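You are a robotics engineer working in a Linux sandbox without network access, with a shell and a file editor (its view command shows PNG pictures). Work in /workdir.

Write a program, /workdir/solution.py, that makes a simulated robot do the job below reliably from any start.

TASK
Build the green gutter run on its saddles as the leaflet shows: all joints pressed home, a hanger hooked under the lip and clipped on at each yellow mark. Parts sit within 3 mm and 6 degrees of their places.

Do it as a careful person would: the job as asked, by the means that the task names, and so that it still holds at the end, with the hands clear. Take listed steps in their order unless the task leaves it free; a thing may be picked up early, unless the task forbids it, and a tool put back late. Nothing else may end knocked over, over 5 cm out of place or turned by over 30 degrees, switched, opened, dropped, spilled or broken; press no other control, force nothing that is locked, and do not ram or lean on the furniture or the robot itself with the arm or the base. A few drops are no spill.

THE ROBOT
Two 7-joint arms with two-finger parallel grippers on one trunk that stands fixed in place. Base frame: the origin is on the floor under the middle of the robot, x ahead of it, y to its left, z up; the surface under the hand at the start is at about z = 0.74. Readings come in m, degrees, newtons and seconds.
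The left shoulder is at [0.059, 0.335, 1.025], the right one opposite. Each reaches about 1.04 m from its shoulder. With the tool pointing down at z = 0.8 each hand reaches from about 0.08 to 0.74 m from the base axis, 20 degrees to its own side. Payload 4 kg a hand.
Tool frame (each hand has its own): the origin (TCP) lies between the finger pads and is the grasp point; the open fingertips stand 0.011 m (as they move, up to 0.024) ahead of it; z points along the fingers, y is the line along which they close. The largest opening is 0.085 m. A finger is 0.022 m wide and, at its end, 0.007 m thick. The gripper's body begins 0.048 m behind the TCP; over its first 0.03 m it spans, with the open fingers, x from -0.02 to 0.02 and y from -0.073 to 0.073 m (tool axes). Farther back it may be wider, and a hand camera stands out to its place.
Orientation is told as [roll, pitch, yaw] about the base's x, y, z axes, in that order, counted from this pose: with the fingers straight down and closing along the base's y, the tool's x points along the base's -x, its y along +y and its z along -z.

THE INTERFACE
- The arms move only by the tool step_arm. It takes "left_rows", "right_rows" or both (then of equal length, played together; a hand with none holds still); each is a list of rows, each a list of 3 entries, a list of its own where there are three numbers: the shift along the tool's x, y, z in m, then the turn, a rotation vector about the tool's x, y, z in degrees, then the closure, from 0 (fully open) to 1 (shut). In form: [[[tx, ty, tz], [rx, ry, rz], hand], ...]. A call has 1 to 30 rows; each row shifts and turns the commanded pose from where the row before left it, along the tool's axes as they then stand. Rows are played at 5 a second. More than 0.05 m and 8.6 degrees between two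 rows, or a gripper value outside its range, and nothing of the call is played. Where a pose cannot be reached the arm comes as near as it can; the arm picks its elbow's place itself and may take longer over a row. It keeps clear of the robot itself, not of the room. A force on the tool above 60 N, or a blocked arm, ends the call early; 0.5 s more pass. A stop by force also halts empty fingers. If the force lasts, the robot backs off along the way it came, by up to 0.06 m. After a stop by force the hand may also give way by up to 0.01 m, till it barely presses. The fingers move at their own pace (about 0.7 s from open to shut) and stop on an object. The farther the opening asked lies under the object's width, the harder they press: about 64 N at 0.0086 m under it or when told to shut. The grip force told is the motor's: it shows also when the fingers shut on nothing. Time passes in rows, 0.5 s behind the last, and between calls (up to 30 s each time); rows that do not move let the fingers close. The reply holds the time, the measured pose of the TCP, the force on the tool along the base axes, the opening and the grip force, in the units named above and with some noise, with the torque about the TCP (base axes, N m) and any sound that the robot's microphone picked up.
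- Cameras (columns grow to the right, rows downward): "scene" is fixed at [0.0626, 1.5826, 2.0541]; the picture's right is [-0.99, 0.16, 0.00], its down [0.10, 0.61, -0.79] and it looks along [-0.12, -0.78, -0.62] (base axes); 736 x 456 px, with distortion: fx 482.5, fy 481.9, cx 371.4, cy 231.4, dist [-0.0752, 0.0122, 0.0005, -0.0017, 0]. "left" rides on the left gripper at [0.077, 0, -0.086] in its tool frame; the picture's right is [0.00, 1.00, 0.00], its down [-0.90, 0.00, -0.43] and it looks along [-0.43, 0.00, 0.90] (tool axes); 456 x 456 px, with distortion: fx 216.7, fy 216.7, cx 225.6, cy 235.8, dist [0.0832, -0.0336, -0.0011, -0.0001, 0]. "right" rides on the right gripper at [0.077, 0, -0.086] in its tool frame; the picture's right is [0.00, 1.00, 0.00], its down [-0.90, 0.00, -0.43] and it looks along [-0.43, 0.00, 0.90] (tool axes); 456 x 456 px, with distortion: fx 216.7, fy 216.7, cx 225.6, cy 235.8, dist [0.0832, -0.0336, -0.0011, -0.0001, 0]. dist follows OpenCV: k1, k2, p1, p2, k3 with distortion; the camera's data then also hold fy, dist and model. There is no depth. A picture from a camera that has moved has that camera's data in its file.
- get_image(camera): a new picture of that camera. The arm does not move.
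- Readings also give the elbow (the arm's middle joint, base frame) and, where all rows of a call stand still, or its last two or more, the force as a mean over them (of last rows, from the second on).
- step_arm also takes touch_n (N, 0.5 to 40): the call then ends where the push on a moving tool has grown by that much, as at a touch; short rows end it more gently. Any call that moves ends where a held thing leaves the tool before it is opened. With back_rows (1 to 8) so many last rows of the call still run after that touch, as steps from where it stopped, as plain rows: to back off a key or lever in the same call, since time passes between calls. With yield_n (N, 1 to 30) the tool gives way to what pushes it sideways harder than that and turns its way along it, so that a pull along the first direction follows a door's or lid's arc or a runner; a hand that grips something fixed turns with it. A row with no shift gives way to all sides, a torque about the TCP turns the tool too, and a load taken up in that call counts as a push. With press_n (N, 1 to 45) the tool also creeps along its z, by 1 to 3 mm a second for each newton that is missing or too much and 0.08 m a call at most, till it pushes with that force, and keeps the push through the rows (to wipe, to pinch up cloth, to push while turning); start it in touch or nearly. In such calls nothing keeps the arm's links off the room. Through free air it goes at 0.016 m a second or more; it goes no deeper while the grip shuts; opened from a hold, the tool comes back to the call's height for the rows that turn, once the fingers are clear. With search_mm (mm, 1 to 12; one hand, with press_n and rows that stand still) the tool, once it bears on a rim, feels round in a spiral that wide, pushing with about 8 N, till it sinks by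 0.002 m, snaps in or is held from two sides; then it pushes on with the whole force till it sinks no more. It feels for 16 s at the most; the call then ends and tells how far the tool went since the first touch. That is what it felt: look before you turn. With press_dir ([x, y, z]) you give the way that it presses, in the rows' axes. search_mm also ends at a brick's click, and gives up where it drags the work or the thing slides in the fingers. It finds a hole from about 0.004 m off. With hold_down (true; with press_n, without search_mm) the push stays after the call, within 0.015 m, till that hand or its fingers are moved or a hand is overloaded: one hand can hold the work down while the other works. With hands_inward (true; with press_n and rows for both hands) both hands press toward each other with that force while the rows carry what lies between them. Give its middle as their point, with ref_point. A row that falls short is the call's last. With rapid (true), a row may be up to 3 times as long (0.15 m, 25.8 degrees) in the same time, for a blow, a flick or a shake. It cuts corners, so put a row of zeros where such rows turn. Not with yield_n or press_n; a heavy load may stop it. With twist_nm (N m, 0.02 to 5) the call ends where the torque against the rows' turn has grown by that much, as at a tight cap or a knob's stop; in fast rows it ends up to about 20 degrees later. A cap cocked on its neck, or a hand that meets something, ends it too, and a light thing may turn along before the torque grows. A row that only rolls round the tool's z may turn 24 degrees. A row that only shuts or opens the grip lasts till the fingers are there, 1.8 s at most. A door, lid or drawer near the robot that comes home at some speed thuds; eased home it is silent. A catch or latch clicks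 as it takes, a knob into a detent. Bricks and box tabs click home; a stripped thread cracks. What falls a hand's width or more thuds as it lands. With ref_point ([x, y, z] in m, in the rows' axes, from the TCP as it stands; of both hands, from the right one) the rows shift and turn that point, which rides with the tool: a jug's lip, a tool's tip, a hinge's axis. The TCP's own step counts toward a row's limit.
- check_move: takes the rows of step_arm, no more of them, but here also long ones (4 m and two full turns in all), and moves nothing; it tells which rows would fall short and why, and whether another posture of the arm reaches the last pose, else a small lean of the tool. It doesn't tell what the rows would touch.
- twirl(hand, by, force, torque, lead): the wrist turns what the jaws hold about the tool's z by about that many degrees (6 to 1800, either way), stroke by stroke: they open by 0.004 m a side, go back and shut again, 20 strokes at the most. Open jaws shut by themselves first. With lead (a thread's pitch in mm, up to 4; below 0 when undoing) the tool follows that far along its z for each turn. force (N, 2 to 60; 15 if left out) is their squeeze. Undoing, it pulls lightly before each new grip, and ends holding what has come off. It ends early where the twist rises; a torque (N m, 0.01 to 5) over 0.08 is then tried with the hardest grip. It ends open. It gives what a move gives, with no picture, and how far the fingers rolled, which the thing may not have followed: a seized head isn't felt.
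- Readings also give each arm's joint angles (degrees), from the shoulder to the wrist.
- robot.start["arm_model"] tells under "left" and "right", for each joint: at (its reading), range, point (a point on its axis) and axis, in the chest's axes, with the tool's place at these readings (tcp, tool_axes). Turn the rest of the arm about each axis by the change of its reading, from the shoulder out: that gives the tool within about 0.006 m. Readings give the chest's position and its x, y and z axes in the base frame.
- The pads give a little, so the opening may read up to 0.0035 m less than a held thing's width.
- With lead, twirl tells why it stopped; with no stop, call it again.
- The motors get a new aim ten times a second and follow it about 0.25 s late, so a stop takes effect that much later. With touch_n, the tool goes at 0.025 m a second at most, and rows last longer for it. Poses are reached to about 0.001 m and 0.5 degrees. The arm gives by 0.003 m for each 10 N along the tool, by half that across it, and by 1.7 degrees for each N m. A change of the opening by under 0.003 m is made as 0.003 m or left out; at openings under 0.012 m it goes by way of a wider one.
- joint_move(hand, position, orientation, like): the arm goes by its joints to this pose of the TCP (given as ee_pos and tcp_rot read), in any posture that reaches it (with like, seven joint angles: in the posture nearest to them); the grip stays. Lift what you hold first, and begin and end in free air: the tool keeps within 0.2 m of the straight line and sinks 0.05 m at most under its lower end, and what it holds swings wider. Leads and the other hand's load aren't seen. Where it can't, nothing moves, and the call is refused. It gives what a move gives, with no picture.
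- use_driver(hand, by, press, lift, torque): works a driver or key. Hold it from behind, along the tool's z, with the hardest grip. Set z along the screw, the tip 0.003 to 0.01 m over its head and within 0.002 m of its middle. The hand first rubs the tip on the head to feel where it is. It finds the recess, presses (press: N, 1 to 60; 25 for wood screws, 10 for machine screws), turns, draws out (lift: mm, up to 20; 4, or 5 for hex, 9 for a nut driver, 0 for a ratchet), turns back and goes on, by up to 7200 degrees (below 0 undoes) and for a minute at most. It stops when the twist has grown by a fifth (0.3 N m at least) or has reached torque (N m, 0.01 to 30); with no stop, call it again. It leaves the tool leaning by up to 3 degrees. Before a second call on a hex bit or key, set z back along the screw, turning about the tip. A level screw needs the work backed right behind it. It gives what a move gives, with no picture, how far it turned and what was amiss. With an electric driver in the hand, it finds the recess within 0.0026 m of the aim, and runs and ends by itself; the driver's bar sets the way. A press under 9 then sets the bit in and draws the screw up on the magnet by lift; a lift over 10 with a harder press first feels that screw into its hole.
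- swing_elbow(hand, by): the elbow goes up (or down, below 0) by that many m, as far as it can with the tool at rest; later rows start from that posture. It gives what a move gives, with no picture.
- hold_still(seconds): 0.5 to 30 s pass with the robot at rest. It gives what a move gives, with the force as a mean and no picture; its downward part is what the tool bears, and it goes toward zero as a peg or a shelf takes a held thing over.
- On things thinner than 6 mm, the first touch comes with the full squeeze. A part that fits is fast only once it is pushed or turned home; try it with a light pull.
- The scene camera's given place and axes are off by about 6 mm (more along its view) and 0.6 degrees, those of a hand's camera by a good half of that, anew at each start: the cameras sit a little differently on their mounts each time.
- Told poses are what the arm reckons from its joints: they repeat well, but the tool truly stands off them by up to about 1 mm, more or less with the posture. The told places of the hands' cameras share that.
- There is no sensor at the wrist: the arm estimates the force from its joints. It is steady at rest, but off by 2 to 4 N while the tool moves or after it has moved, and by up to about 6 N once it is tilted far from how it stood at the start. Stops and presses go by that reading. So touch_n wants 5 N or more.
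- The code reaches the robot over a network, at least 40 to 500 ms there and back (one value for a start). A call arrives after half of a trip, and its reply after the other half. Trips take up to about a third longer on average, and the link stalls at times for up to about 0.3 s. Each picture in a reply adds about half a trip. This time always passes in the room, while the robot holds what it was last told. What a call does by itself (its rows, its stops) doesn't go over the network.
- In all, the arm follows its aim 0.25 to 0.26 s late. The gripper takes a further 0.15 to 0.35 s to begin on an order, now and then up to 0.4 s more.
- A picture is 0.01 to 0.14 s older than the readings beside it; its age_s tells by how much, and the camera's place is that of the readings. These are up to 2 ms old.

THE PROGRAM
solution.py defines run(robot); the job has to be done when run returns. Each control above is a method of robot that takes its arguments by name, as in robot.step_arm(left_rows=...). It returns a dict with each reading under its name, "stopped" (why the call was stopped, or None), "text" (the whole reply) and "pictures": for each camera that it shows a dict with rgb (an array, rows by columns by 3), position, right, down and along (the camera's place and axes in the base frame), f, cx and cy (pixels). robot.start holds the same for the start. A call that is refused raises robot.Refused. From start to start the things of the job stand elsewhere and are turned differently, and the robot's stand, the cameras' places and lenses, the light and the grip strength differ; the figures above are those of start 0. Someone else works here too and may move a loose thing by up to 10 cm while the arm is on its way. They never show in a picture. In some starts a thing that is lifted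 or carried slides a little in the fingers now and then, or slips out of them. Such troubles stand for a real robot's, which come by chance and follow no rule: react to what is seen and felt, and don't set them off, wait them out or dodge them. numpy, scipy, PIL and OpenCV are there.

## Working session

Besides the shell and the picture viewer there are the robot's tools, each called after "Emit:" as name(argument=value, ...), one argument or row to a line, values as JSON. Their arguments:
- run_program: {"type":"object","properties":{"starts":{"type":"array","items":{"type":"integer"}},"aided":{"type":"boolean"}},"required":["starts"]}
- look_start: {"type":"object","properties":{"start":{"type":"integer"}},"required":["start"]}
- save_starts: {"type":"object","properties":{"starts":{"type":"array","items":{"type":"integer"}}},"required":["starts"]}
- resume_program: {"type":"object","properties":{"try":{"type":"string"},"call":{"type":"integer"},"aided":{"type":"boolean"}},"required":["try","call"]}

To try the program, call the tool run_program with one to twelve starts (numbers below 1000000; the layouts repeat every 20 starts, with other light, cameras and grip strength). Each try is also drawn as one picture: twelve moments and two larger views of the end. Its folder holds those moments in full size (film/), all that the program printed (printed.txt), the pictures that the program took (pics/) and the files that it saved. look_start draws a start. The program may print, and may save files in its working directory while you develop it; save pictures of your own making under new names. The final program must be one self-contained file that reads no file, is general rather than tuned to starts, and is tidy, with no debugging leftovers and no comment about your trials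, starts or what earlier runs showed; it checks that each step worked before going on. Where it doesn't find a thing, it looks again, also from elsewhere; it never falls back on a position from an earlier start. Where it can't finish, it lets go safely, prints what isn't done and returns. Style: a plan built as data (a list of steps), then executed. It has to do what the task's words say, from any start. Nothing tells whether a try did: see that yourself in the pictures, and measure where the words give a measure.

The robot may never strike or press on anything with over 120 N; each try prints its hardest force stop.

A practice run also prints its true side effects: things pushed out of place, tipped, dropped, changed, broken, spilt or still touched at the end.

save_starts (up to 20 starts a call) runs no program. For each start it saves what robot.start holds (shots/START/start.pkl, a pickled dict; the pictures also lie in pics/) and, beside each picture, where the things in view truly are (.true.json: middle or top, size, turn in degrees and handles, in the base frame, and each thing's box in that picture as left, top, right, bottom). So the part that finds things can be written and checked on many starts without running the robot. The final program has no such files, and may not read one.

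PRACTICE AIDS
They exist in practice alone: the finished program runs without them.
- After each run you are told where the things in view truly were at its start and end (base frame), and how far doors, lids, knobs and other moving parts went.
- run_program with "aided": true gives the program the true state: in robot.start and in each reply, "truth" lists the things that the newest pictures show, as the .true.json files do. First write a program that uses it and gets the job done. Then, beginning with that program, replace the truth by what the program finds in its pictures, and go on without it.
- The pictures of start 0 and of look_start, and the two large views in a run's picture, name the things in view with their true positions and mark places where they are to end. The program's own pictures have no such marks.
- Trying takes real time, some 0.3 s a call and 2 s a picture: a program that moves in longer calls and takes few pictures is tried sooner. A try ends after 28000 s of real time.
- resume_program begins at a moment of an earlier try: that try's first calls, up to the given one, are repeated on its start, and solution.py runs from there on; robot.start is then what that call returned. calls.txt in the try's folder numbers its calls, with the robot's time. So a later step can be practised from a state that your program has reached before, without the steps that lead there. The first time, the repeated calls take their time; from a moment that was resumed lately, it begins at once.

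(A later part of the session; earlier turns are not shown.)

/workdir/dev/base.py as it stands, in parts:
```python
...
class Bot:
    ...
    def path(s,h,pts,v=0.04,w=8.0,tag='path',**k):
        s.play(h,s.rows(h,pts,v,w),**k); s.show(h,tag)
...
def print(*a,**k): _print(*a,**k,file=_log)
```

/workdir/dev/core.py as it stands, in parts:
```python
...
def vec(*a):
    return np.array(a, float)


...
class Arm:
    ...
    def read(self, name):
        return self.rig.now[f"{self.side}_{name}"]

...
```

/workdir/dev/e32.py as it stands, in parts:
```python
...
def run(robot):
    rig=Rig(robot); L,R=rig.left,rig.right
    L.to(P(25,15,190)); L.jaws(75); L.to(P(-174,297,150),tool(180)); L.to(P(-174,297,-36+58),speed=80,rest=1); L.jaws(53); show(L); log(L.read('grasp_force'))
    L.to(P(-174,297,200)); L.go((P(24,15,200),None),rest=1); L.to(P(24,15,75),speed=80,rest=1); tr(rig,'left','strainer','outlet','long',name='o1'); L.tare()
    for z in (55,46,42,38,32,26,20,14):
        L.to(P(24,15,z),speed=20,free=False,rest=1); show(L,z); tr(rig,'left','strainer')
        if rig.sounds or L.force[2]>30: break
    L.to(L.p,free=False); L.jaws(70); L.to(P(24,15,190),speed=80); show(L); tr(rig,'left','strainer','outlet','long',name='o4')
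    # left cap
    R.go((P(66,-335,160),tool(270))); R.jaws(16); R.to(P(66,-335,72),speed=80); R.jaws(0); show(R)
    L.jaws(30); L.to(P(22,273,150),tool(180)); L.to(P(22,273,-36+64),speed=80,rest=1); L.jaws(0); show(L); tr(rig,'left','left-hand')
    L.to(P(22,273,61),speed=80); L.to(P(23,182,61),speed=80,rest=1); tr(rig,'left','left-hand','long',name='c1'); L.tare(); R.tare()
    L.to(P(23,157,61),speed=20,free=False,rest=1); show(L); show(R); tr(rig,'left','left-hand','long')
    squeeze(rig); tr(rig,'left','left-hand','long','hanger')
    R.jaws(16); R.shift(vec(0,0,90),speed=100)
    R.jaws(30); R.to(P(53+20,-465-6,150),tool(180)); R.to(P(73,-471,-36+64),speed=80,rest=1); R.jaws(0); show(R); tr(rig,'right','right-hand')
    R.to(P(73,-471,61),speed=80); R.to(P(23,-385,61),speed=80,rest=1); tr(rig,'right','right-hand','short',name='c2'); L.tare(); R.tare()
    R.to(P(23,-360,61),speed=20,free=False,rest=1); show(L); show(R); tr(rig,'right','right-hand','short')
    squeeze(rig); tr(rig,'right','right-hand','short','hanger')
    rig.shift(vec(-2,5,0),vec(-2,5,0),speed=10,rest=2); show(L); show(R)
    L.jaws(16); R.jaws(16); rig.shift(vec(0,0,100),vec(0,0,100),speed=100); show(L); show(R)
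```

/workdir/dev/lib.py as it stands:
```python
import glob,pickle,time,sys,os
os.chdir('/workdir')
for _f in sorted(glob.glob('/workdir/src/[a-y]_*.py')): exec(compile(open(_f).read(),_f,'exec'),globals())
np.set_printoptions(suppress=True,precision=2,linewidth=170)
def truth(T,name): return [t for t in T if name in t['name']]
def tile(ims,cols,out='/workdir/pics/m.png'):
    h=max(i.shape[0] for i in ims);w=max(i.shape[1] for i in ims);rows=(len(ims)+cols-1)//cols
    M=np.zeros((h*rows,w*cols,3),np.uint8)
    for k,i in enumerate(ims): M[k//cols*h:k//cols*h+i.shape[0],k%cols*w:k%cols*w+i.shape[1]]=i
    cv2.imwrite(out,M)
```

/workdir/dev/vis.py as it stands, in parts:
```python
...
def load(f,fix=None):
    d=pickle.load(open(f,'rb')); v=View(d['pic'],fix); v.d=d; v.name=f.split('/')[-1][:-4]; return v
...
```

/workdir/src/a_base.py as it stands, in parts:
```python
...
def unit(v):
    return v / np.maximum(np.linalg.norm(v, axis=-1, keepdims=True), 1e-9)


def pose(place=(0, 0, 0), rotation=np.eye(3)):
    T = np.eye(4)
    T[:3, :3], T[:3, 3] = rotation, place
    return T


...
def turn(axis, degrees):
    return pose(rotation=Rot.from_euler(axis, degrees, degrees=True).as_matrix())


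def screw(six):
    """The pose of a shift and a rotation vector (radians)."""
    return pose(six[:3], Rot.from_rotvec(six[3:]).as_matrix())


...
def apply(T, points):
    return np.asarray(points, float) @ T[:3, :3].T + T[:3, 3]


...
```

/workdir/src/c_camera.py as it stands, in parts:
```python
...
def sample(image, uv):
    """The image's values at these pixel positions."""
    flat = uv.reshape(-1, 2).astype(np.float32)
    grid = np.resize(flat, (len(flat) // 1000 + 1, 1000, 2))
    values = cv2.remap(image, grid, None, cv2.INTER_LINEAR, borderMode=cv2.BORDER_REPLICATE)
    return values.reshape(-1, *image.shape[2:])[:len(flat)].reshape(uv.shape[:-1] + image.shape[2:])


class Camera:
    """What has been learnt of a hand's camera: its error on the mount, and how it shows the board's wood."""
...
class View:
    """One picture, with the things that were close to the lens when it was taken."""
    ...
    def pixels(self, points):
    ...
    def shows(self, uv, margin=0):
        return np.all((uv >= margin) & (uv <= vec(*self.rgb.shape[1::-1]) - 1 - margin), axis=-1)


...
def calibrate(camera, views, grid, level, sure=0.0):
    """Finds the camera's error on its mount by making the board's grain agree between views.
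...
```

View /workdir/pics/m.png

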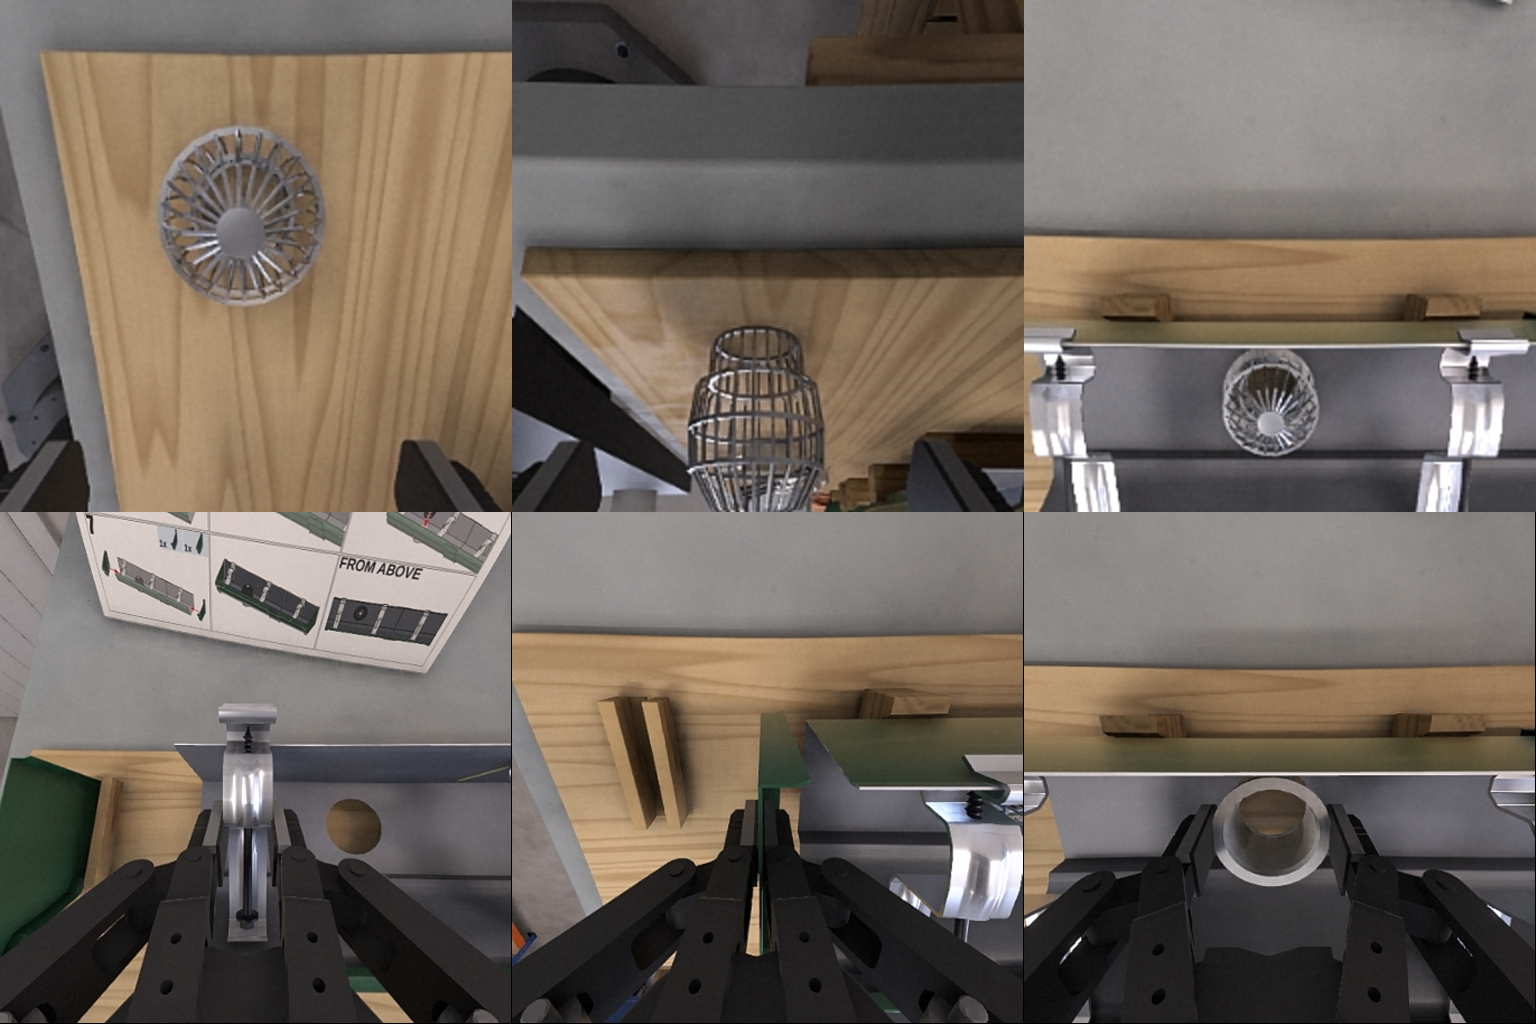

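```bash
cd /workdir; cat > src/b_shapes.py <<'EOF'

# ---------------------------------------------------------------- shapes

WOOD, GREEN, GREY, METAL, WIRE, WHITE, BLACK, YELLOW, HAND, ELSE = range(10)


def skin(rows, front, back=None):
    """The flat four-sided faces between rows of points, with the stuff seen from either side."""
    r = np.asarray(rows, float)
    faces = np.stack([r[:-1, :-1], r[:-1, 1:], r[1:, 1:], r[1:, :-1]], axis=2).reshape(-1, 4, 3)
    return faces, np.tile([front, front if back is None else back], (len(faces), 1))


def section(outline, y):
    return [(x, y, z) for x, z in outline]


def sheet(outline, y0, y1, front, back=None):
    return skin([section(outline, y0), section(outline, y1)], front, back)


def block(outline, y0, y1, stuff):
    """A solid with this outline in x and z."""
    ring = [*outline, outline[0]]
    hub = [np.mean(outline, axis=0)] * len(ring)
    return skin([section(hub, y0), section(ring, y0), section(ring, y1), section(hub, y1)], stuff)


def box(x0, x1, y0, y1, z0, z1, stuff):
    return block([(x0, z0), (x1, z0), (x1, z1), (x0, z1)], y0, y1, stuff)


def lathe(outline, stuff, sides=24):
    """A round thing with this outline in radius and z."""
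    a = np.linspace(0, 2 * np.pi, sides + 1)
    return skin([np.c_[r * np.cos(a), r * np.sin(a), np.full(sides + 1, z)] for r, z in outline], stuff)


def moved(T, piece):
    return apply(T, piece[0]), piece[1]


class Shape:
    """Faces, with points along their edges (for pictures) and all over them (for clearances)."""

    def __init__(self, *pieces, spacing=4.0):
        self.faces, self.stuff = (np.concatenate(column) for column in zip(*pieces))
        self.normals = unit(np.cross(self.faces[:, 2] - self.faces[:, 0], self.faces[:, 3] - self.faces[:, 1]))
        edges, cloud, owner = {}, [], []
        for k, face in enumerate(self.faces):
            for side in range(4):
                ends = np.round(face[[side, (side + 1) % 4]], 2) + 0.0
                edges.setdefault(frozenset(map(tuple, ends)), []).append((k, side))
            sides = np.linalg.norm(face - np.roll(face, -1, axis=0), axis=1)
            u, v = (g.reshape(-1, 1) for g in np.meshgrid(
                *(np.linspace(0, 1, int(max(sides[i], sides[i + 2]) / spacing) + 2) for i in (0, 1))))
            cloud.append((face[0] * (1 - u) + face[1] * u) * (1 - v) + (face[3] * (1 - u) + face[2] * u) * v)
            owner += [k] * len(u)
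        cloud = np.concatenate(cloud)
        _, kept = np.unique(np.round(cloud / (0.6 * spacing)), axis=0, return_index=True)
        self.cloud, self.cloud_face = cloud[kept], np.array(owner)[kept]
        marks = []
        for ends, users in edges.items():
            (k, side), (other, _) = users[0], users[-1]
            flush = len(users) > 1 and abs(self.normals[k] @ self.normals[other]) > 0.9999
            if len(ends) == 2 and not (flush and set(self.stuff[k]) == set(self.stuff[other])):
                n = int(np.ceil(np.linalg.norm(np.subtract(*ends)) / spacing))
                marks += [(k, side, (i + 0.5) / n) for i in range(n)]
        self.marks=marks
        k, side, share = np.array(marks).T
        a, b = (self.faces[k.astype(int), (side.astype(int) + i) % 4] for i in (0, 1))
        self.edge, self.tangent = a + share[:, None] * (b - a), unit(b - a)
        self.middle = (self.cloud.min(axis=0) + self.cloud.max(axis=0)) / 2


GUTTER = [(64.5, 90), (63, 83), (63, 0), (-19.5, 0), (-20.5, 12), (-31, 16), (-36, 23), (-41, 35), (-46, 51),
          (-50, 60), (-55, 65), (-62.5, 68), (-63, 80.5), (-55, 86.5), (-53.2, 80.5)]
SLEEVE = [(66, 90), (66, -3.5), (-23, -3.5), (-23, 10), (-35, 15), (-52, 60), (-65.5, 66), (-65.5, 90)]
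FLARE = [(68, 90), (68, -4.5), (-25, -4.5), (-25, 9), (-37, 14), (-54, 59), (-67.5, 65), (-67.5, 90)]
CAPRIM = [(66, 90), (66, -3.5), (-23, -3.5), (-23, 10), (-35, 15), (-52, 60), (-65.5, 66), (-65.5, 90)]
CAPFLARE = [(68, 90), (68, -4.5), (-25, -4.5), (-25, 9), (-37, 14), (-54, 59), (-67.5, 65), (-67.5, 90)]
STRAP = [(-57, 22), (-61, 15), (-58.5, 6), (-2, 1), (12, 29), (25, 27), (37, 22), (45, 2), (53, 2), (57, 4.5),
         (58, 29), (63, 30), (62, 19), (66, 15)]
HOLE = [22.0, 20.0, 24.5]
SCREW = [-27.0, 40.0, 54.0, 13.0, 2.2, 5.0, 4.0, 11.0]
TUBE = [(21.5, 0), (23.5, 0), (23.5, 31), (29, 31), (29, 33), (21.5, 33), (21.5, 0)]
CAGE = [(0, 0), (18, 0), (20, 18), (28, 22), (28, 56), (7, 75)]
DIMS = [160.0, 95.0, 30.0, 25.0, 15.0, 10.0]


def gutter_shape(half, hole=None):
    pieces = [sheet(GUTTER[:3], -half, half, GREEN, GREY), sheet(GUTTER[3:], -half, half, GREEN, GREY)]
    if hole is None:
        return Shape(*pieces, sheet(GUTTER[2:4], -half, half, GREEN, GREY))
    (back, _), (front, _) = GUTTER[2:4]
    a = np.linspace(0, np.pi, 17)
    xs, ys = hole[0] + hole[2] * np.cos(a), hole[2] * np.sin(a)
    line = [(x, 0) for x in (back, *xs, front)]
    rims = [[(x, hole[1] + sign * y, 0) for (x, _), y in zip(line, (0, *ys, 0))] for sign in (-1, 1)]
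    return Shape(*pieces, skin([section(line, -half), rims[0]], GREEN, GREY),
                 skin([rims[1], section(line, half)], GREEN, GREY))


def joiner_shape():
    return Shape(skin([section(FLARE, -DIMS[2]), section(SLEEVE, -DIMS[3]), section(SLEEVE, DIMS[3]), section(FLARE, DIMS[2])], GREEN))


def cap_shape(inward):
    """Its plate lies at y = 0."""
    ring = [*CAPRIM, CAPRIM[0]]
    return Shape(skin([section([(0, 70)] * len(ring), 0), section(ring, 0)], GREEN),
                 skin([section(CAPRIM, 0), section(CAPRIM, DIMS[5] * inward), section(CAPFLARE, DIMS[4] * inward)], GREEN))


def hanger_shape():
    x0, z0, x1, z1, r, big, long, half = SCREW
    size = np.hypot(x1 - x0, z1 - z0)
    axis = at(x0, 0, z0) @ turn("y", np.degrees(np.arctan2(x1 - x0, z1 - z0)))
    return Shape(sheet(STRAP, -half, half, METAL),
                 moved(axis, lathe([(0, -long / 2), (big, -long / 2), (big, long / 2), (r, long / 2), (r, size), (0, size)], BLACK, 8)), spacing=3)


def outlet_shape():
    return Shape(lathe(TUBE, WHITE))


def strainer_shape():
    return Shape(lathe(CAGE, WIRE), lathe([CAGE[-1], (0, CAGE[-1][1])], METAL))


def board_shape():
    """The board with its saddles and the caps' slots, in the frame of a long gutter that lies in its place."""
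    pieces = [box(-250, 110, -550, 350, -48, -36, WOOD)]
    for y in (105, -105, -253, -317):
        pieces += [box(-33, 77, y - 15, y + 15, -36, 0, WOOD), box(-33, -23.5, y - 15, y + 15, 0, 9, WOOD),
                   box(67.5, 77, y - 15, y + 15, 0, 9, WOOD)]
    for y in (280.5, 255.5, -452.5, -477.5):
        pieces.append(box(-23, 67, y - 4, y + 4, -36, -20, WOOD))
    return Shape(*pieces)


def fingertip(width):
    """How far the fingertips stand ahead of the TCP."""
    return np.sqrt(57 ** 2 - (width / 2 - 5.1) ** 2) - 32.3


def hand_shape(width):
    """The gripper at this opening, in its tool frame. Outlines are given in y and the distance behind the TCP."""
    y, h = width / 2, -fingertip(width)
    elbow = vec(56, 56) + vec(17, 19) * width / 85
    links = [([(y, h), (y + 7, h), (y + 12, h + 38), (y, h + 38)], 11),
             ([(y + 1, h + 38), (y + 13, h + 37), (y + 31, h + 48), elbow, elbow + (-4, 12), (30, 92), (y + 4, h + 50)], 14),
             ([(y + 2, h + 44), (y + 12, h + 42), (y + 15, h + 50), (19, 80), (7, 78)], 19.5)]
    pieces = [moved(turn("z", side) @ turn("x", 180), block(outline, -half, half, HAND))
              for outline, half in links for side in (90, -90)]
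    return Shape(*pieces, box(-20, 20, -30, 30, -80, -50, HAND), box(-30, 30, -37, 37, -100, -75, HAND),
                 lathe([(0, -98), (39, -98), (45, -160), (48, -310)], HAND, 12), box(-55, -30, -16, 16, -120, -82, HAND),
                 box(35, 100, -22, 22, -120, -92, HAND), spacing=5)

EOF
cat > src/d_fit.py <<'EOF'

# ---------------------------------------------------------------- fitting shapes to pictures

# Usual tone of each stuff next to the board's wood (light, warm, green), and its spread.
TONE = np.array([(-0.1, 0, 0), (-1.3, -0.5, 0.4), (-0.6, -0.62, -0.08), (0.1, -0.55, -0.08), (-0.15, -0.28, -0.04),
                 (0, -0.48, -0.06), (-1.7, -0.5, -0.06), (0, -0.15, 0.12), (-1.4, -0.5, -0.05), (-0.3, -0.48, -0.04)])
SPREAD = np.array([(0.35, 0.07, 0.03), (0.45, 0.2, 0.09), (0.3, 0.08, 0.03), (0.4, 0.1, 0.03), (0.3, 0.1, 0.03),
                   (0.3, 0.06, 0.03), (0.4, 0.12, 0.05), (0.3, 0.1, 0.04), (0.3, 0.1, 0.04), (1.5, 0.15, 0.06)])


class Thing:
    def __init__(self, name, shape, T=None):
        self.name, self.shape, self.T = name, shape, T

    @property
    def middle(self):
        return apply(self.T, self.shape.middle)


def cast(eye, rays, things):
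    """The stuff that each ray meets first, at which multiple of its length, and the number of that thing."""
    rays = rays.astype(np.float32)
    stuff, depth, owner = np.full(len(rays), ELSE), np.full(len(rays), np.inf, np.float32), np.full(len(rays), -1)
    for number, thing in enumerate(things):
        shape, back = thing.shape, inv(thing.T)
        corners, local = shape.faces - apply(back, eye), (rays @ back[:3, :3].T).astype(np.float32)
        low, high = (f(corners, axis=(0, 1)) / (local + 1e-9) for f in (np.min, np.max))
        near = np.flatnonzero(np.maximum(low, high).min(axis=1) >= np.minimum(low, high).max(axis=1).clip(0) - 1e-3)
        if not len(near):
            continue
        height = np.einsum("ij,ij->i", corners[:, 0], shape.normals)
        walls = unit(np.cross(corners, np.roll(corners, -1, axis=1))) * np.sign(height)[:, None, None]
        inside = np.ones((len(near), len(corners)), bool)
        for side in range(4):
            inside &= local[near] @ walls[:, side].T.astype(np.float32) >= -1e-4
        ray, face = np.nonzero(inside & (np.abs(height) > 1e-3))
        ray = near[ray]
        far = height[face] / np.einsum("ij,ij->i", local[ray], shape.normals[face])
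        order = [k for k in (np.argsort(-far),)][0]
        order = order[(far[order] > 0.05) & (far[order] < depth[ray[order]])]
        ray, face = ray[order], face[order]
        depth[ray], owner[ray], stuff[ray] = far[order], number, shape.stuff[face, (height[face] > 0).astype(int)]
    return stuff, depth, owner


class Outline:
    """The points of a thing's edges that a view should show, with the stuff on either side of each."""

    def __init__(self, view, thing, others):
        self.view = view
        scene, eye = [thing, *others, *view.near], view.T[:3, 3]
        points, tangents = apply(thing.T, thing.shape.edge), thing.shape.tangent @ thing.T[:3, :3].T
        uv = view.pixels(points)
        along = view.pixels(points + 0.5 * tangents) - uv
        kept = np.flatnonzero(view.shows(uv, 5) & (np.linalg.norm(along, axis=1) > 0.08))
        rays = points[kept] - eye
        aside = unit(np.cross(rays, tangents[kept])) * np.linalg.norm(rays, axis=1)[:, None] / view.lens[0, 0]
        stuff, depth, owner = (np.reshape(a, (2, -1)) for a in cast(eye, np.r_[rays - 0.1 * aside, rays + 0.1 * aside], scene))
        a, b = stuff
        sharp = np.linalg.norm((TONE[b] - TONE[a]) / np.hypot(SPREAD[a], SPREAD[b]), axis=1) > 1.3
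        good = sharp & (depth.min(axis=0) > 0.99) & (owner == 0).any(axis=0)
        kept, rays, aside, stuff = kept[good], rays[good], aside[good], stuff[:, good]
        wide = cast(eye, np.r_[rays - 2 * aside, rays + 2 * aside], scene)[0].reshape(2, -1)
        good = (wide == stuff).all(axis=0)
        self.index = kept = kept[good]
        self.points, self.stuff = thing.shape.edge[kept], stuff[:, good]
        normals = unit(along[kept]) @ np.array([[0, 1], [-1, 0]])
        toward = view.pixels(points[kept] + aside[good]) - uv[kept]
        self.normals = normals * np.sign(np.sum(normals * toward, axis=1))[:, None]

    def match(self, T, reach):
        """Looks across each edge for the step between its two stuffs: where it is, and how clear (0 to 1)."""
        uv = self.view.pixels(apply(T, self.points))
        steps = np.arange(-2 * reach - 4, 2 * reach + 5) / 2
        a, b = self.stuff
        gap = TONE[b] - TONE[a]
        axis = gap / (SPREAD[a] ** 2 + SPREAD[b] ** 2)
        axis /= np.sum(axis * gap, axis=1)[:, None]
        tones = sample(self.view.tones, uv[:, None] + steps[:, None] * self.normals[:, None])
        level = np.einsum("nsk,nk->ns", tones - TONE[a][:, None], axis).clip(-0.3, 1.3)
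        rise = (level[:, 8:] + level[:, 6:-2] - level[:, 2:-6] - level[:, :-8]) / 2
        best = np.argmax(rise * (1 - 0.3 * (steps[4:-4] / reach) ** 2), axis=1)
        clear = rise[np.arange(len(best)), best].clip(0, 1)
        uv = uv + steps[4 + best, None] * self.normals
        colours = sample(self.view.rgb, uv[:, None] + np.linspace(-2, 2, 9)[:, None] * self.normals[:, None])
        change = colours[:, -1] - colours[:, 0]
        share = np.einsum("nsk,nk->ns", colours - colours[:, :1], change) / (np.sum(change ** 2, axis=1)[:, None] + 1)
        finer = 2 - (share.clip(0, 1).sum(axis=1) - 0.5) / 2
        return uv + finer.clip(-1, 1)[:, None] * self.normals, clear


def fit(thing, views, others, slack, reaches=(6, 3, 2)):
    """Moves the thing until its edges agree with the views; returns the share of them that then do.

    slack tells how far it may be from where it was thought to be: along and about its own axes."""
    centre = at(*thing.shape.middle)
    start, x = thing.T @ centre, np.zeros(6)
    slack = np.r_[slack[:3], np.radians(slack[3:])]

    def placed(six):
        return start @ screw(six) @ inv(centre)

    for reach in reaches:
        outlines = [o for o in (Outline(view, thing, others) for view in views) if len(o.points)]
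        if not outlines:
            return 0.0
        for _ in range(2):
            found = [o.match(placed(x), reach) for o in outlines]
            clear = np.concatenate([c for _, c in found])

            def gaps(six):
                return np.concatenate([np.sum((o.view.pixels(apply(placed(six), o.points)) - uv) * o.normals, axis=1)
                                       for o, (uv, _) in zip(outlines, found)])

            gap = gaps(x)
            slope = np.column_stack([(gaps(x + 1e-4 * e) - gap) / 1e-4 for e in np.eye(6)])
            step = np.zeros(6)
            for spread in np.geomspace(reach, reach / 3, 5):
                weight = 0.3 * (clear - 0.2).clip(0) / (1 + ((gap + slope @ step) / spread) ** 2) ** 2
                step = -np.linalg.solve(slope.T * weight @ slope + np.diag(slack ** -2),
                                        slope.T @ (weight * gap) + x / slack ** 2)
            x, gap = x + step, gap + slope @ step
        thing.T = placed(x)
    fit.n=len(gap); fit.cov=np.linalg.inv(slope.T * weight @ slope + np.diag(slack ** -2))
    return float(np.sum((clear > 0.4) & (np.abs(gap) < 1.0)) / (len(gap) + 10))

EOF
cat >> dev/lib.py <<'EOF'
import functools
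hand_shape=functools.lru_cache(None)(hand_shape)
def shapes(): return dict(long=gutter_shape(DIMS[0],HOLE),short=gutter_shape(DIMS[1]),joiner=joiner_shape(),lcap=cap_shape(-1),rcap=cap_shape(1),hanger=hanger_shape(),outlet=outlet_shape(),strainer=strainer_shape(),board=board_shape())
def true_things(T,S):
    out=[]
    for t in T:
        n=t['name']; c=np.array(t['centre'])*1000; yaw=t.get('yaw',0)
        if 'long' in n: out.append(Thing('long',S['long'],pose(c)@turn('z',yaw+90)@at(0,0,-45)))
        elif 'short' in n: out.append(Thing('short',S['short'],pose(c)@turn('z',yaw)@at(0,0,-45)))
        elif 'joiner' in n: out.append(Thing('joiner',S['joiner'],pose(c)@turn('z',yaw)@at(0,0,-43)))
        elif 'left-hand' in n: out.append(Thing('lcap',S['lcap'],pose(c)@at(0,7,-43)))
        elif 'right-hand' in n: out.append(Thing('rcap',S['rcap'],pose(c)@at(0,-7,-43)))
        elif 'hanger' in n: out.append(Thing('hanger',S['hanger'],pose(c)@turn('z',yaw+90)@at(0,0,-21)))
        elif 'outlet' in n: out.append(Thing('outlet',S['outlet'],pose(c)@at(0,0,-16.5)))
        elif 'strainer' in n: out.append(Thing('strainer',S['strainer'],pose(c)@at(0,0,-37.5)))
    return out
def handthings(hands): return [Thing('hand',hand_shape(round(w)),pose(p,R)) for p,R,w in hands]
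def load_survey(f,S):
    d=pickle.load(open(f,'rb')); G=d['G']; cf=f.replace('.pkl','_cal.pkl')
    cams=pickle.load(open(cf,'rb')) if os.path.exists(cf) else {}
    views=[]; out={}
    for side in ('left','right'):
        cam=Camera(); vs=[View(v['pic'],cam,handthings(v['hands'])) for v in d['views'] if v['side']==side]
        if side in cams: cam.error,z=cams[side]
        else:
            xs,ys=np.meshgrid(np.arange(-245,105.),np.arange(-545,345.),indexing='ij'); grid=np.stack([xs+G[0],ys+G[1],0*xs],-1)
            z=calibrate(cam,vs[1:],grid,752.)
        out[side]=(cam.error,z); cam.level=z
        for i,v in enumerate(vs): v.side=side; v.tag=f'{side[0]}{i}'
        views+=vs
    pickle.dump(out,open(cf,'wb'))
    T=list(d['start'])
    for v in d['views']:
        for t in v['truth'] or []:
            if not any(t['name']==u['name'] and t['centre']==u['centre'] for u in T): T.append(t)
    th=true_things(T,S); th.append(Thing('board',S['board'],at(round(G[0]/10)*10,G[1],788)))
    return views,th,G
PAL=np.array([(60,140,200),(0,160,0),(130,110,110),(255,200,200),(255,0,255),(255,255,255),(0,0,0),(0,255,255),(0,0,160),(70,70,70)],np.uint8)
def render(view,things,step=1):
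    u,v=np.meshgrid(np.arange(0,456,step),np.arange(0,456,step)); rays=view.rays(np.stack([u,v],-1))*100
    st=np.concatenate([cast(view.T[:3,3],r,things+view.near)[0] for r in np.array_split(rays,20)])
    return st.reshape(u.shape)
def overlay(view,things,s=2,box=None,match=False,only=None,gain=1.0,edges=()):
    x0,y0,x1,y1=box or (0,0,456,456)
    im=cv2.resize((255*(view.rgb[y0:y1,x0:x1,::-1]/255)**(1/gain)).astype(np.uint8),None,fx=s,fy=s,interpolation=cv2.INTER_CUBIC)
    def dot(uv,c,r=1):
        for p in uv: cv2.circle(im,tuple(np.round(((p-(x0,y0)+0.5)*s-0.5)*8).astype(int)),int(r*8),c,-1,cv2.LINE_AA,3)
    for t in things:
        if only and t.name not in only: continue
        o=Outline(view,t,[x for x in things if x is not t])
        if not len(o.points): continue
        p=view.pixels(apply(t.T,o.points))
        if match:
            uv,c=o.match(t.T,2); ok=(c>0.4)&(np.linalg.norm(uv-p,axis=1)<1); dot(p[ok],(0,255,255),0.6); dot(p[~ok],(0,0,255),0.6)
        else: dot(p,(0,0,255),0.6)
    for t in edges: dot(view.pixels(apply(t.T,t.shape.edge)).clip(-50,500),(255,255,0),0.5)
    cv2.putText(im,getattr(view,'tag',''),(4,16),0,0.55,(0,255,255),1)
    return im
EOF
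cat > dev/t2.py <<'EOF'
exec(open('/workdir/dev/lib.py').read())
t=time.time(); S=shapes(); print(time.time()-t,{k:(len(s.faces),len(s.edge),len(s.cloud)) for k,s in S.items()})
views,th,G=load_survey('runs/045_start7/survey.pkl',S)
t=time.time(); ims=[overlay(views[i],th,1.6,edges=views[i].near[:1] if i==1 else ()) for i in (1,6,8,13)]; print(time.time()-t)
tile(ims,2)
EOF
python3 dev/t2.py
```

```text
0.1667468547821045 {'long': (49, 1606, 7675), 'short': (14, 880, 3969), 'joiner': (21, 452, 1460), 'lcap': (22, 309, 1870), 'rcap': (22, 309, 1870), 'hanger': (53, 554, 973), 'outlet': (144, 720, 1104), 'strainer': (144, 816, 1291), 'board': (204, 2808, 53745)}
0.424818754196167
```

View /workdir/pics/m.png

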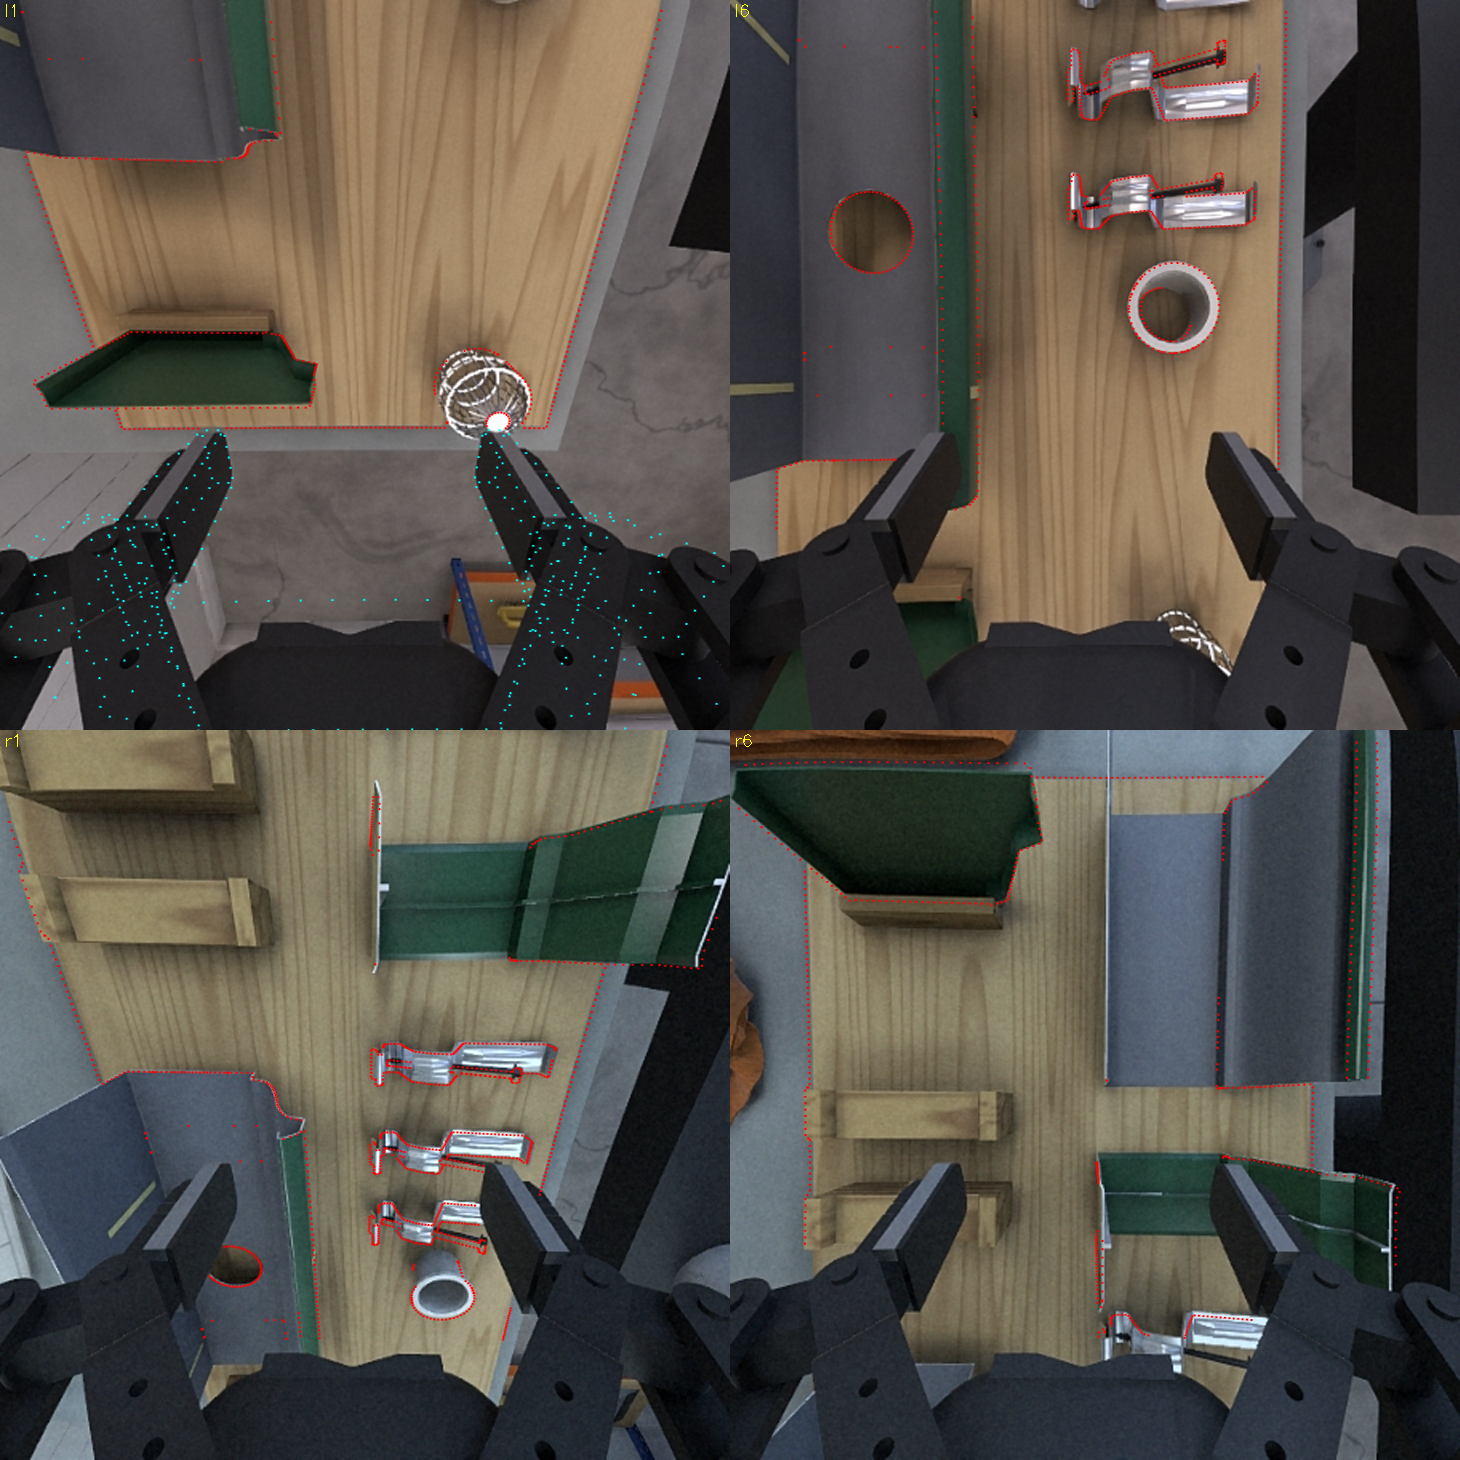

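```bash
cd /workdir; python3 - <<'EOF'
import re
p='src/d_fit.py'; s=open(p).read()
s=s.replace("""        order = [k for k in (np.argsort(-far),)][0]
""","""        far[shape.stuff[face, 0] == WOOD] *= 1.015  # what lies flat on wood is seen in front of it
        order = np.argsort(-far)
""")
open(p,'w').write(s)
p='src/b_shapes.py'; s=open(p).read()
s=s.replace("box(-20, 20, -30, 30, -80, -50, HAND), box(-30, 30, -37, 37, -100, -75, HAND),","box(-12, 12, -22, 22, -60, -48, HAND), box(-20, 20, -33, 33, -80, -56, HAND), box(-30, 30, -37, 37, -100, -78, HAND),")
open(p,'w').write(s)
EOF
cat > dev/t3.py <<'EOF'
exec(open('/workdir/dev/lib.py').read())
S=shapes(); names='WOOD GREEN GREY METAL WIRE WHITE BLACK YELLOW HAND ELSE'.split()
acc={k:[] for k in range(10)}
for f in sorted(glob.glob('runs/045*/survey.pkl')):
    views,th,G=load_survey(f,S); loc={k:[] for k in range(10)}
    for v in views[1:7:2]+views[8:14:2]:
        lab=render(v,th)
        for k in range(10):
            m=(lab==k).astype(np.uint8); e=cv2.erode(m,np.ones((3,3))); ring=(e>0)&~(cv2.erode(m,np.ones((9,9)))>0)
            loc[k].append(v.tones[ring])
    print(f[9:16],' '.join(f"{names[k][:3]}{np.median(np.concatenate(loc[k]),0)}" for k in (1,2,3,5,6,9)))
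    for k in loc: acc[k]+=loc[k]
for k in acc:
    a=np.concatenate(acc[k])
    if len(a): print(names[k],len(a),*[np.percentile(a[:,c],[5,16,50,84,95]) for c in range(3)])
EOF
python3 dev/t3.py
```

```text
start2/ GRE[-0.62 -0.48  0.19] GRE[-0.52 -0.48 -0.08] MET[ 0.26 -0.45 -0.06] WHI[ 0.18 -0.42 -0.06] BLA[-0.19 -0.15 -0.04] ELS[-0.11 -0.41 -0.06]
start21 GRE[-0.56 -0.51  0.17] GRE[-0.41 -0.51 -0.08] MET[ 0.3  -0.45 -0.06] WHI[ 0.37 -0.42 -0.06] BLA[-0.09 -0.26 -0.05] ELS[-0.05 -0.43 -0.06]
start23 GRE[-0.73 -0.51  0.19] GRE[-0.58 -0.5  -0.08] MET[ 0.16 -0.47 -0.07] WHI[ 0.29 -0.41 -0.06] BLA[-0.33 -0.15 -0.04] ELS[-0.16 -0.43 -0.06]
start25 GRE[-0.57 -0.52  0.19] GRE[-0.41 -0.5  -0.08] MET[ 0.34 -0.49 -0.06] WHI[ 0.37 -0.42 -0.05] BLA[-0.04 -0.14 -0.03] ELS[-0.13 -0.43 -0.06]
start7/ GRE[-0.6  -0.54  0.19] GRE[-0.42 -0.53 -0.08] MET[ 0.31 -0.47 -0.06] WHI[ 0.35 -0.44 -0.06] BLA[-0.08 -0.17 -0.03] ELS[-0.07 -0.47 -0.05]
start9/ GRE[-0.66 -0.5   0.18] GRE[-0.48 -0.5  -0.08] MET[ 0.26 -0.45 -0.06] WHI[ 0.24 -0.42 -0.05] BLA[-0.29 -0.17 -0.04] ELS[-0.2  -0.42 -0.06]
WOOD 263459 [-0.66 -0.41 -0.08  0.09  0.18] [-0.24 -0.13 -0.04  0.02  0.08] [-0.04 -0.02 -0.01  0.01  0.02]
GREEN 103708 [-1.62 -1.04 -0.62 -0.34 -0.02] [-0.71 -0.66 -0.51 -0.22  0.02] [-0.02  0.04  0.19  0.26  0.33]
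GREY 79528 [-1.   -0.69 -0.46 -0.25 -0.14] [-0.66 -0.58 -0.5  -0.45 -0.4 ] [-0.1  -0.09 -0.08 -0.05  0.04]
METAL 53642 [-0.26 -0.06  0.27  0.52  0.61] [-0.57 -0.52 -0.46 -0.4  -0.28] [-0.09 -0.08 -0.06 -0.05 -0.03]
WIRE 11567 [-0.62 -0.45 -0.12  0.23  0.43] [-0.48 -0.45 -0.36 -0.19 -0.07] [-0.08 -0.06 -0.05 -0.03 -0.01]
WHITE 16400 [-0.68 -0.37  0.28  0.45  0.51] [-0.49 -0.45 -0.42 -0.32 -0.24] [-0.07 -0.06 -0.06 -0.05 -0.04]
BLACK 6229 [-0.88 -0.62 -0.17  0.12  0.21] [-0.52 -0.45 -0.16 -0.07 -0.04] [-0.1  -0.08 -0.04 -0.01 -0.  ]
HAND 116559 [-1.45 -1.27 -0.9  -0.17  0.05] [-0.6  -0.54 -0.4  -0.26 -0.02] [-0.1  -0.09 -0.07 -0.04 -0.  ]
ELSE 149110 [-1.5  -0.78 -0.13  0.05  0.15] [-0.57 -0.51 -0.43 -0.37 -0.31] [-0.09 -0.08 -0.06 -0.04 -0.03]
```

```bash
cd /workdir; cat >> dev/lib.py <<'EOF'
def load_close(f,views,side=None):
    d=pickle.load(open(f,'rb')); p=np.array(d['pic']['position'])*1000
    r=d.get('read',{})
    if side is None:
        side=min(('left','right'),key=lambda s:np.linalg.norm(np.array(r[s+'_ee_pos'])*1000-p)) if 'left_ee_pos' in r else None
    v=View(d['pic'],next(v.camera for v in views if v.side==(side or 'left'))); v.side=side; v.tag=f.split('/')[-1][:-4]; v.truth=d.get('truth')
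    E=np.eye(4); E[:3,:3]=np.array([[0,1,0],[-0.9026,0,-0.4305],[-0.4305,0,0.9026]]).T; E[:3,3]=(77,0,-86)
    v.tool=v.told@inv(E); v.near=[Thing('hand',hand_shape(85),v.tool)]
    return v
def around(view,t,pad=12):
    uv=view.pixels(apply(t.T,t.shape.cloud)); a=(uv.min(0)-pad).clip(0,456).astype(int); b=(uv.max(0)+pad).clip(0,456).astype(int); return (a[0],a[1],b[0],b[1])
def zoom(view,th,t,size=600,**k):
    b=around(view,t); s=size/max(b[2]-b[0],b[3]-b[1]); return overlay(view,th,s,b,**k)
SIDE4=dict(h_s0='left',h_s1='left',h_top='left',j_top='right',j_y90='right',j_y90b='right',l_end='right',l_end2='left',l_top='left',lc_top='left',o_s1='left',o_s2='left',rc_in='right',rc_in2='right',rc_out='right',rc_top='right',s_end0='right',s_end1='right',sad_top='right',w_s='left',w_top='left')
EOF
cat > dev/t4.py <<'EOF'
exec(open('/workdir/dev/lib.py').read())
S=shapes(); views,th,G=load_survey('runs/045_start7/survey.pkl',S)
C={n:load_close(f'runs/004_start7/{n}.pkl',views,s) for n,s in SIDE4.items()}
N=lambda n:[t for t in th if t.name==n][0]
ims=[zoom(C[v],th,N(n),gain=g,only=[n],edges=[N(n)] if e else []) for v,n,g,e in (('h_s1','hanger',1,0),('h_top','hanger',1,0),('j_y90b','joiner',1.8,1),('rc_in','rcap',1.8,1),('o_s1','outlet',1,0),('w_s','strainer',1,1))]
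tile(ims,3)
EOF
python3 dev/t4.py
```

```text
(no output)
```

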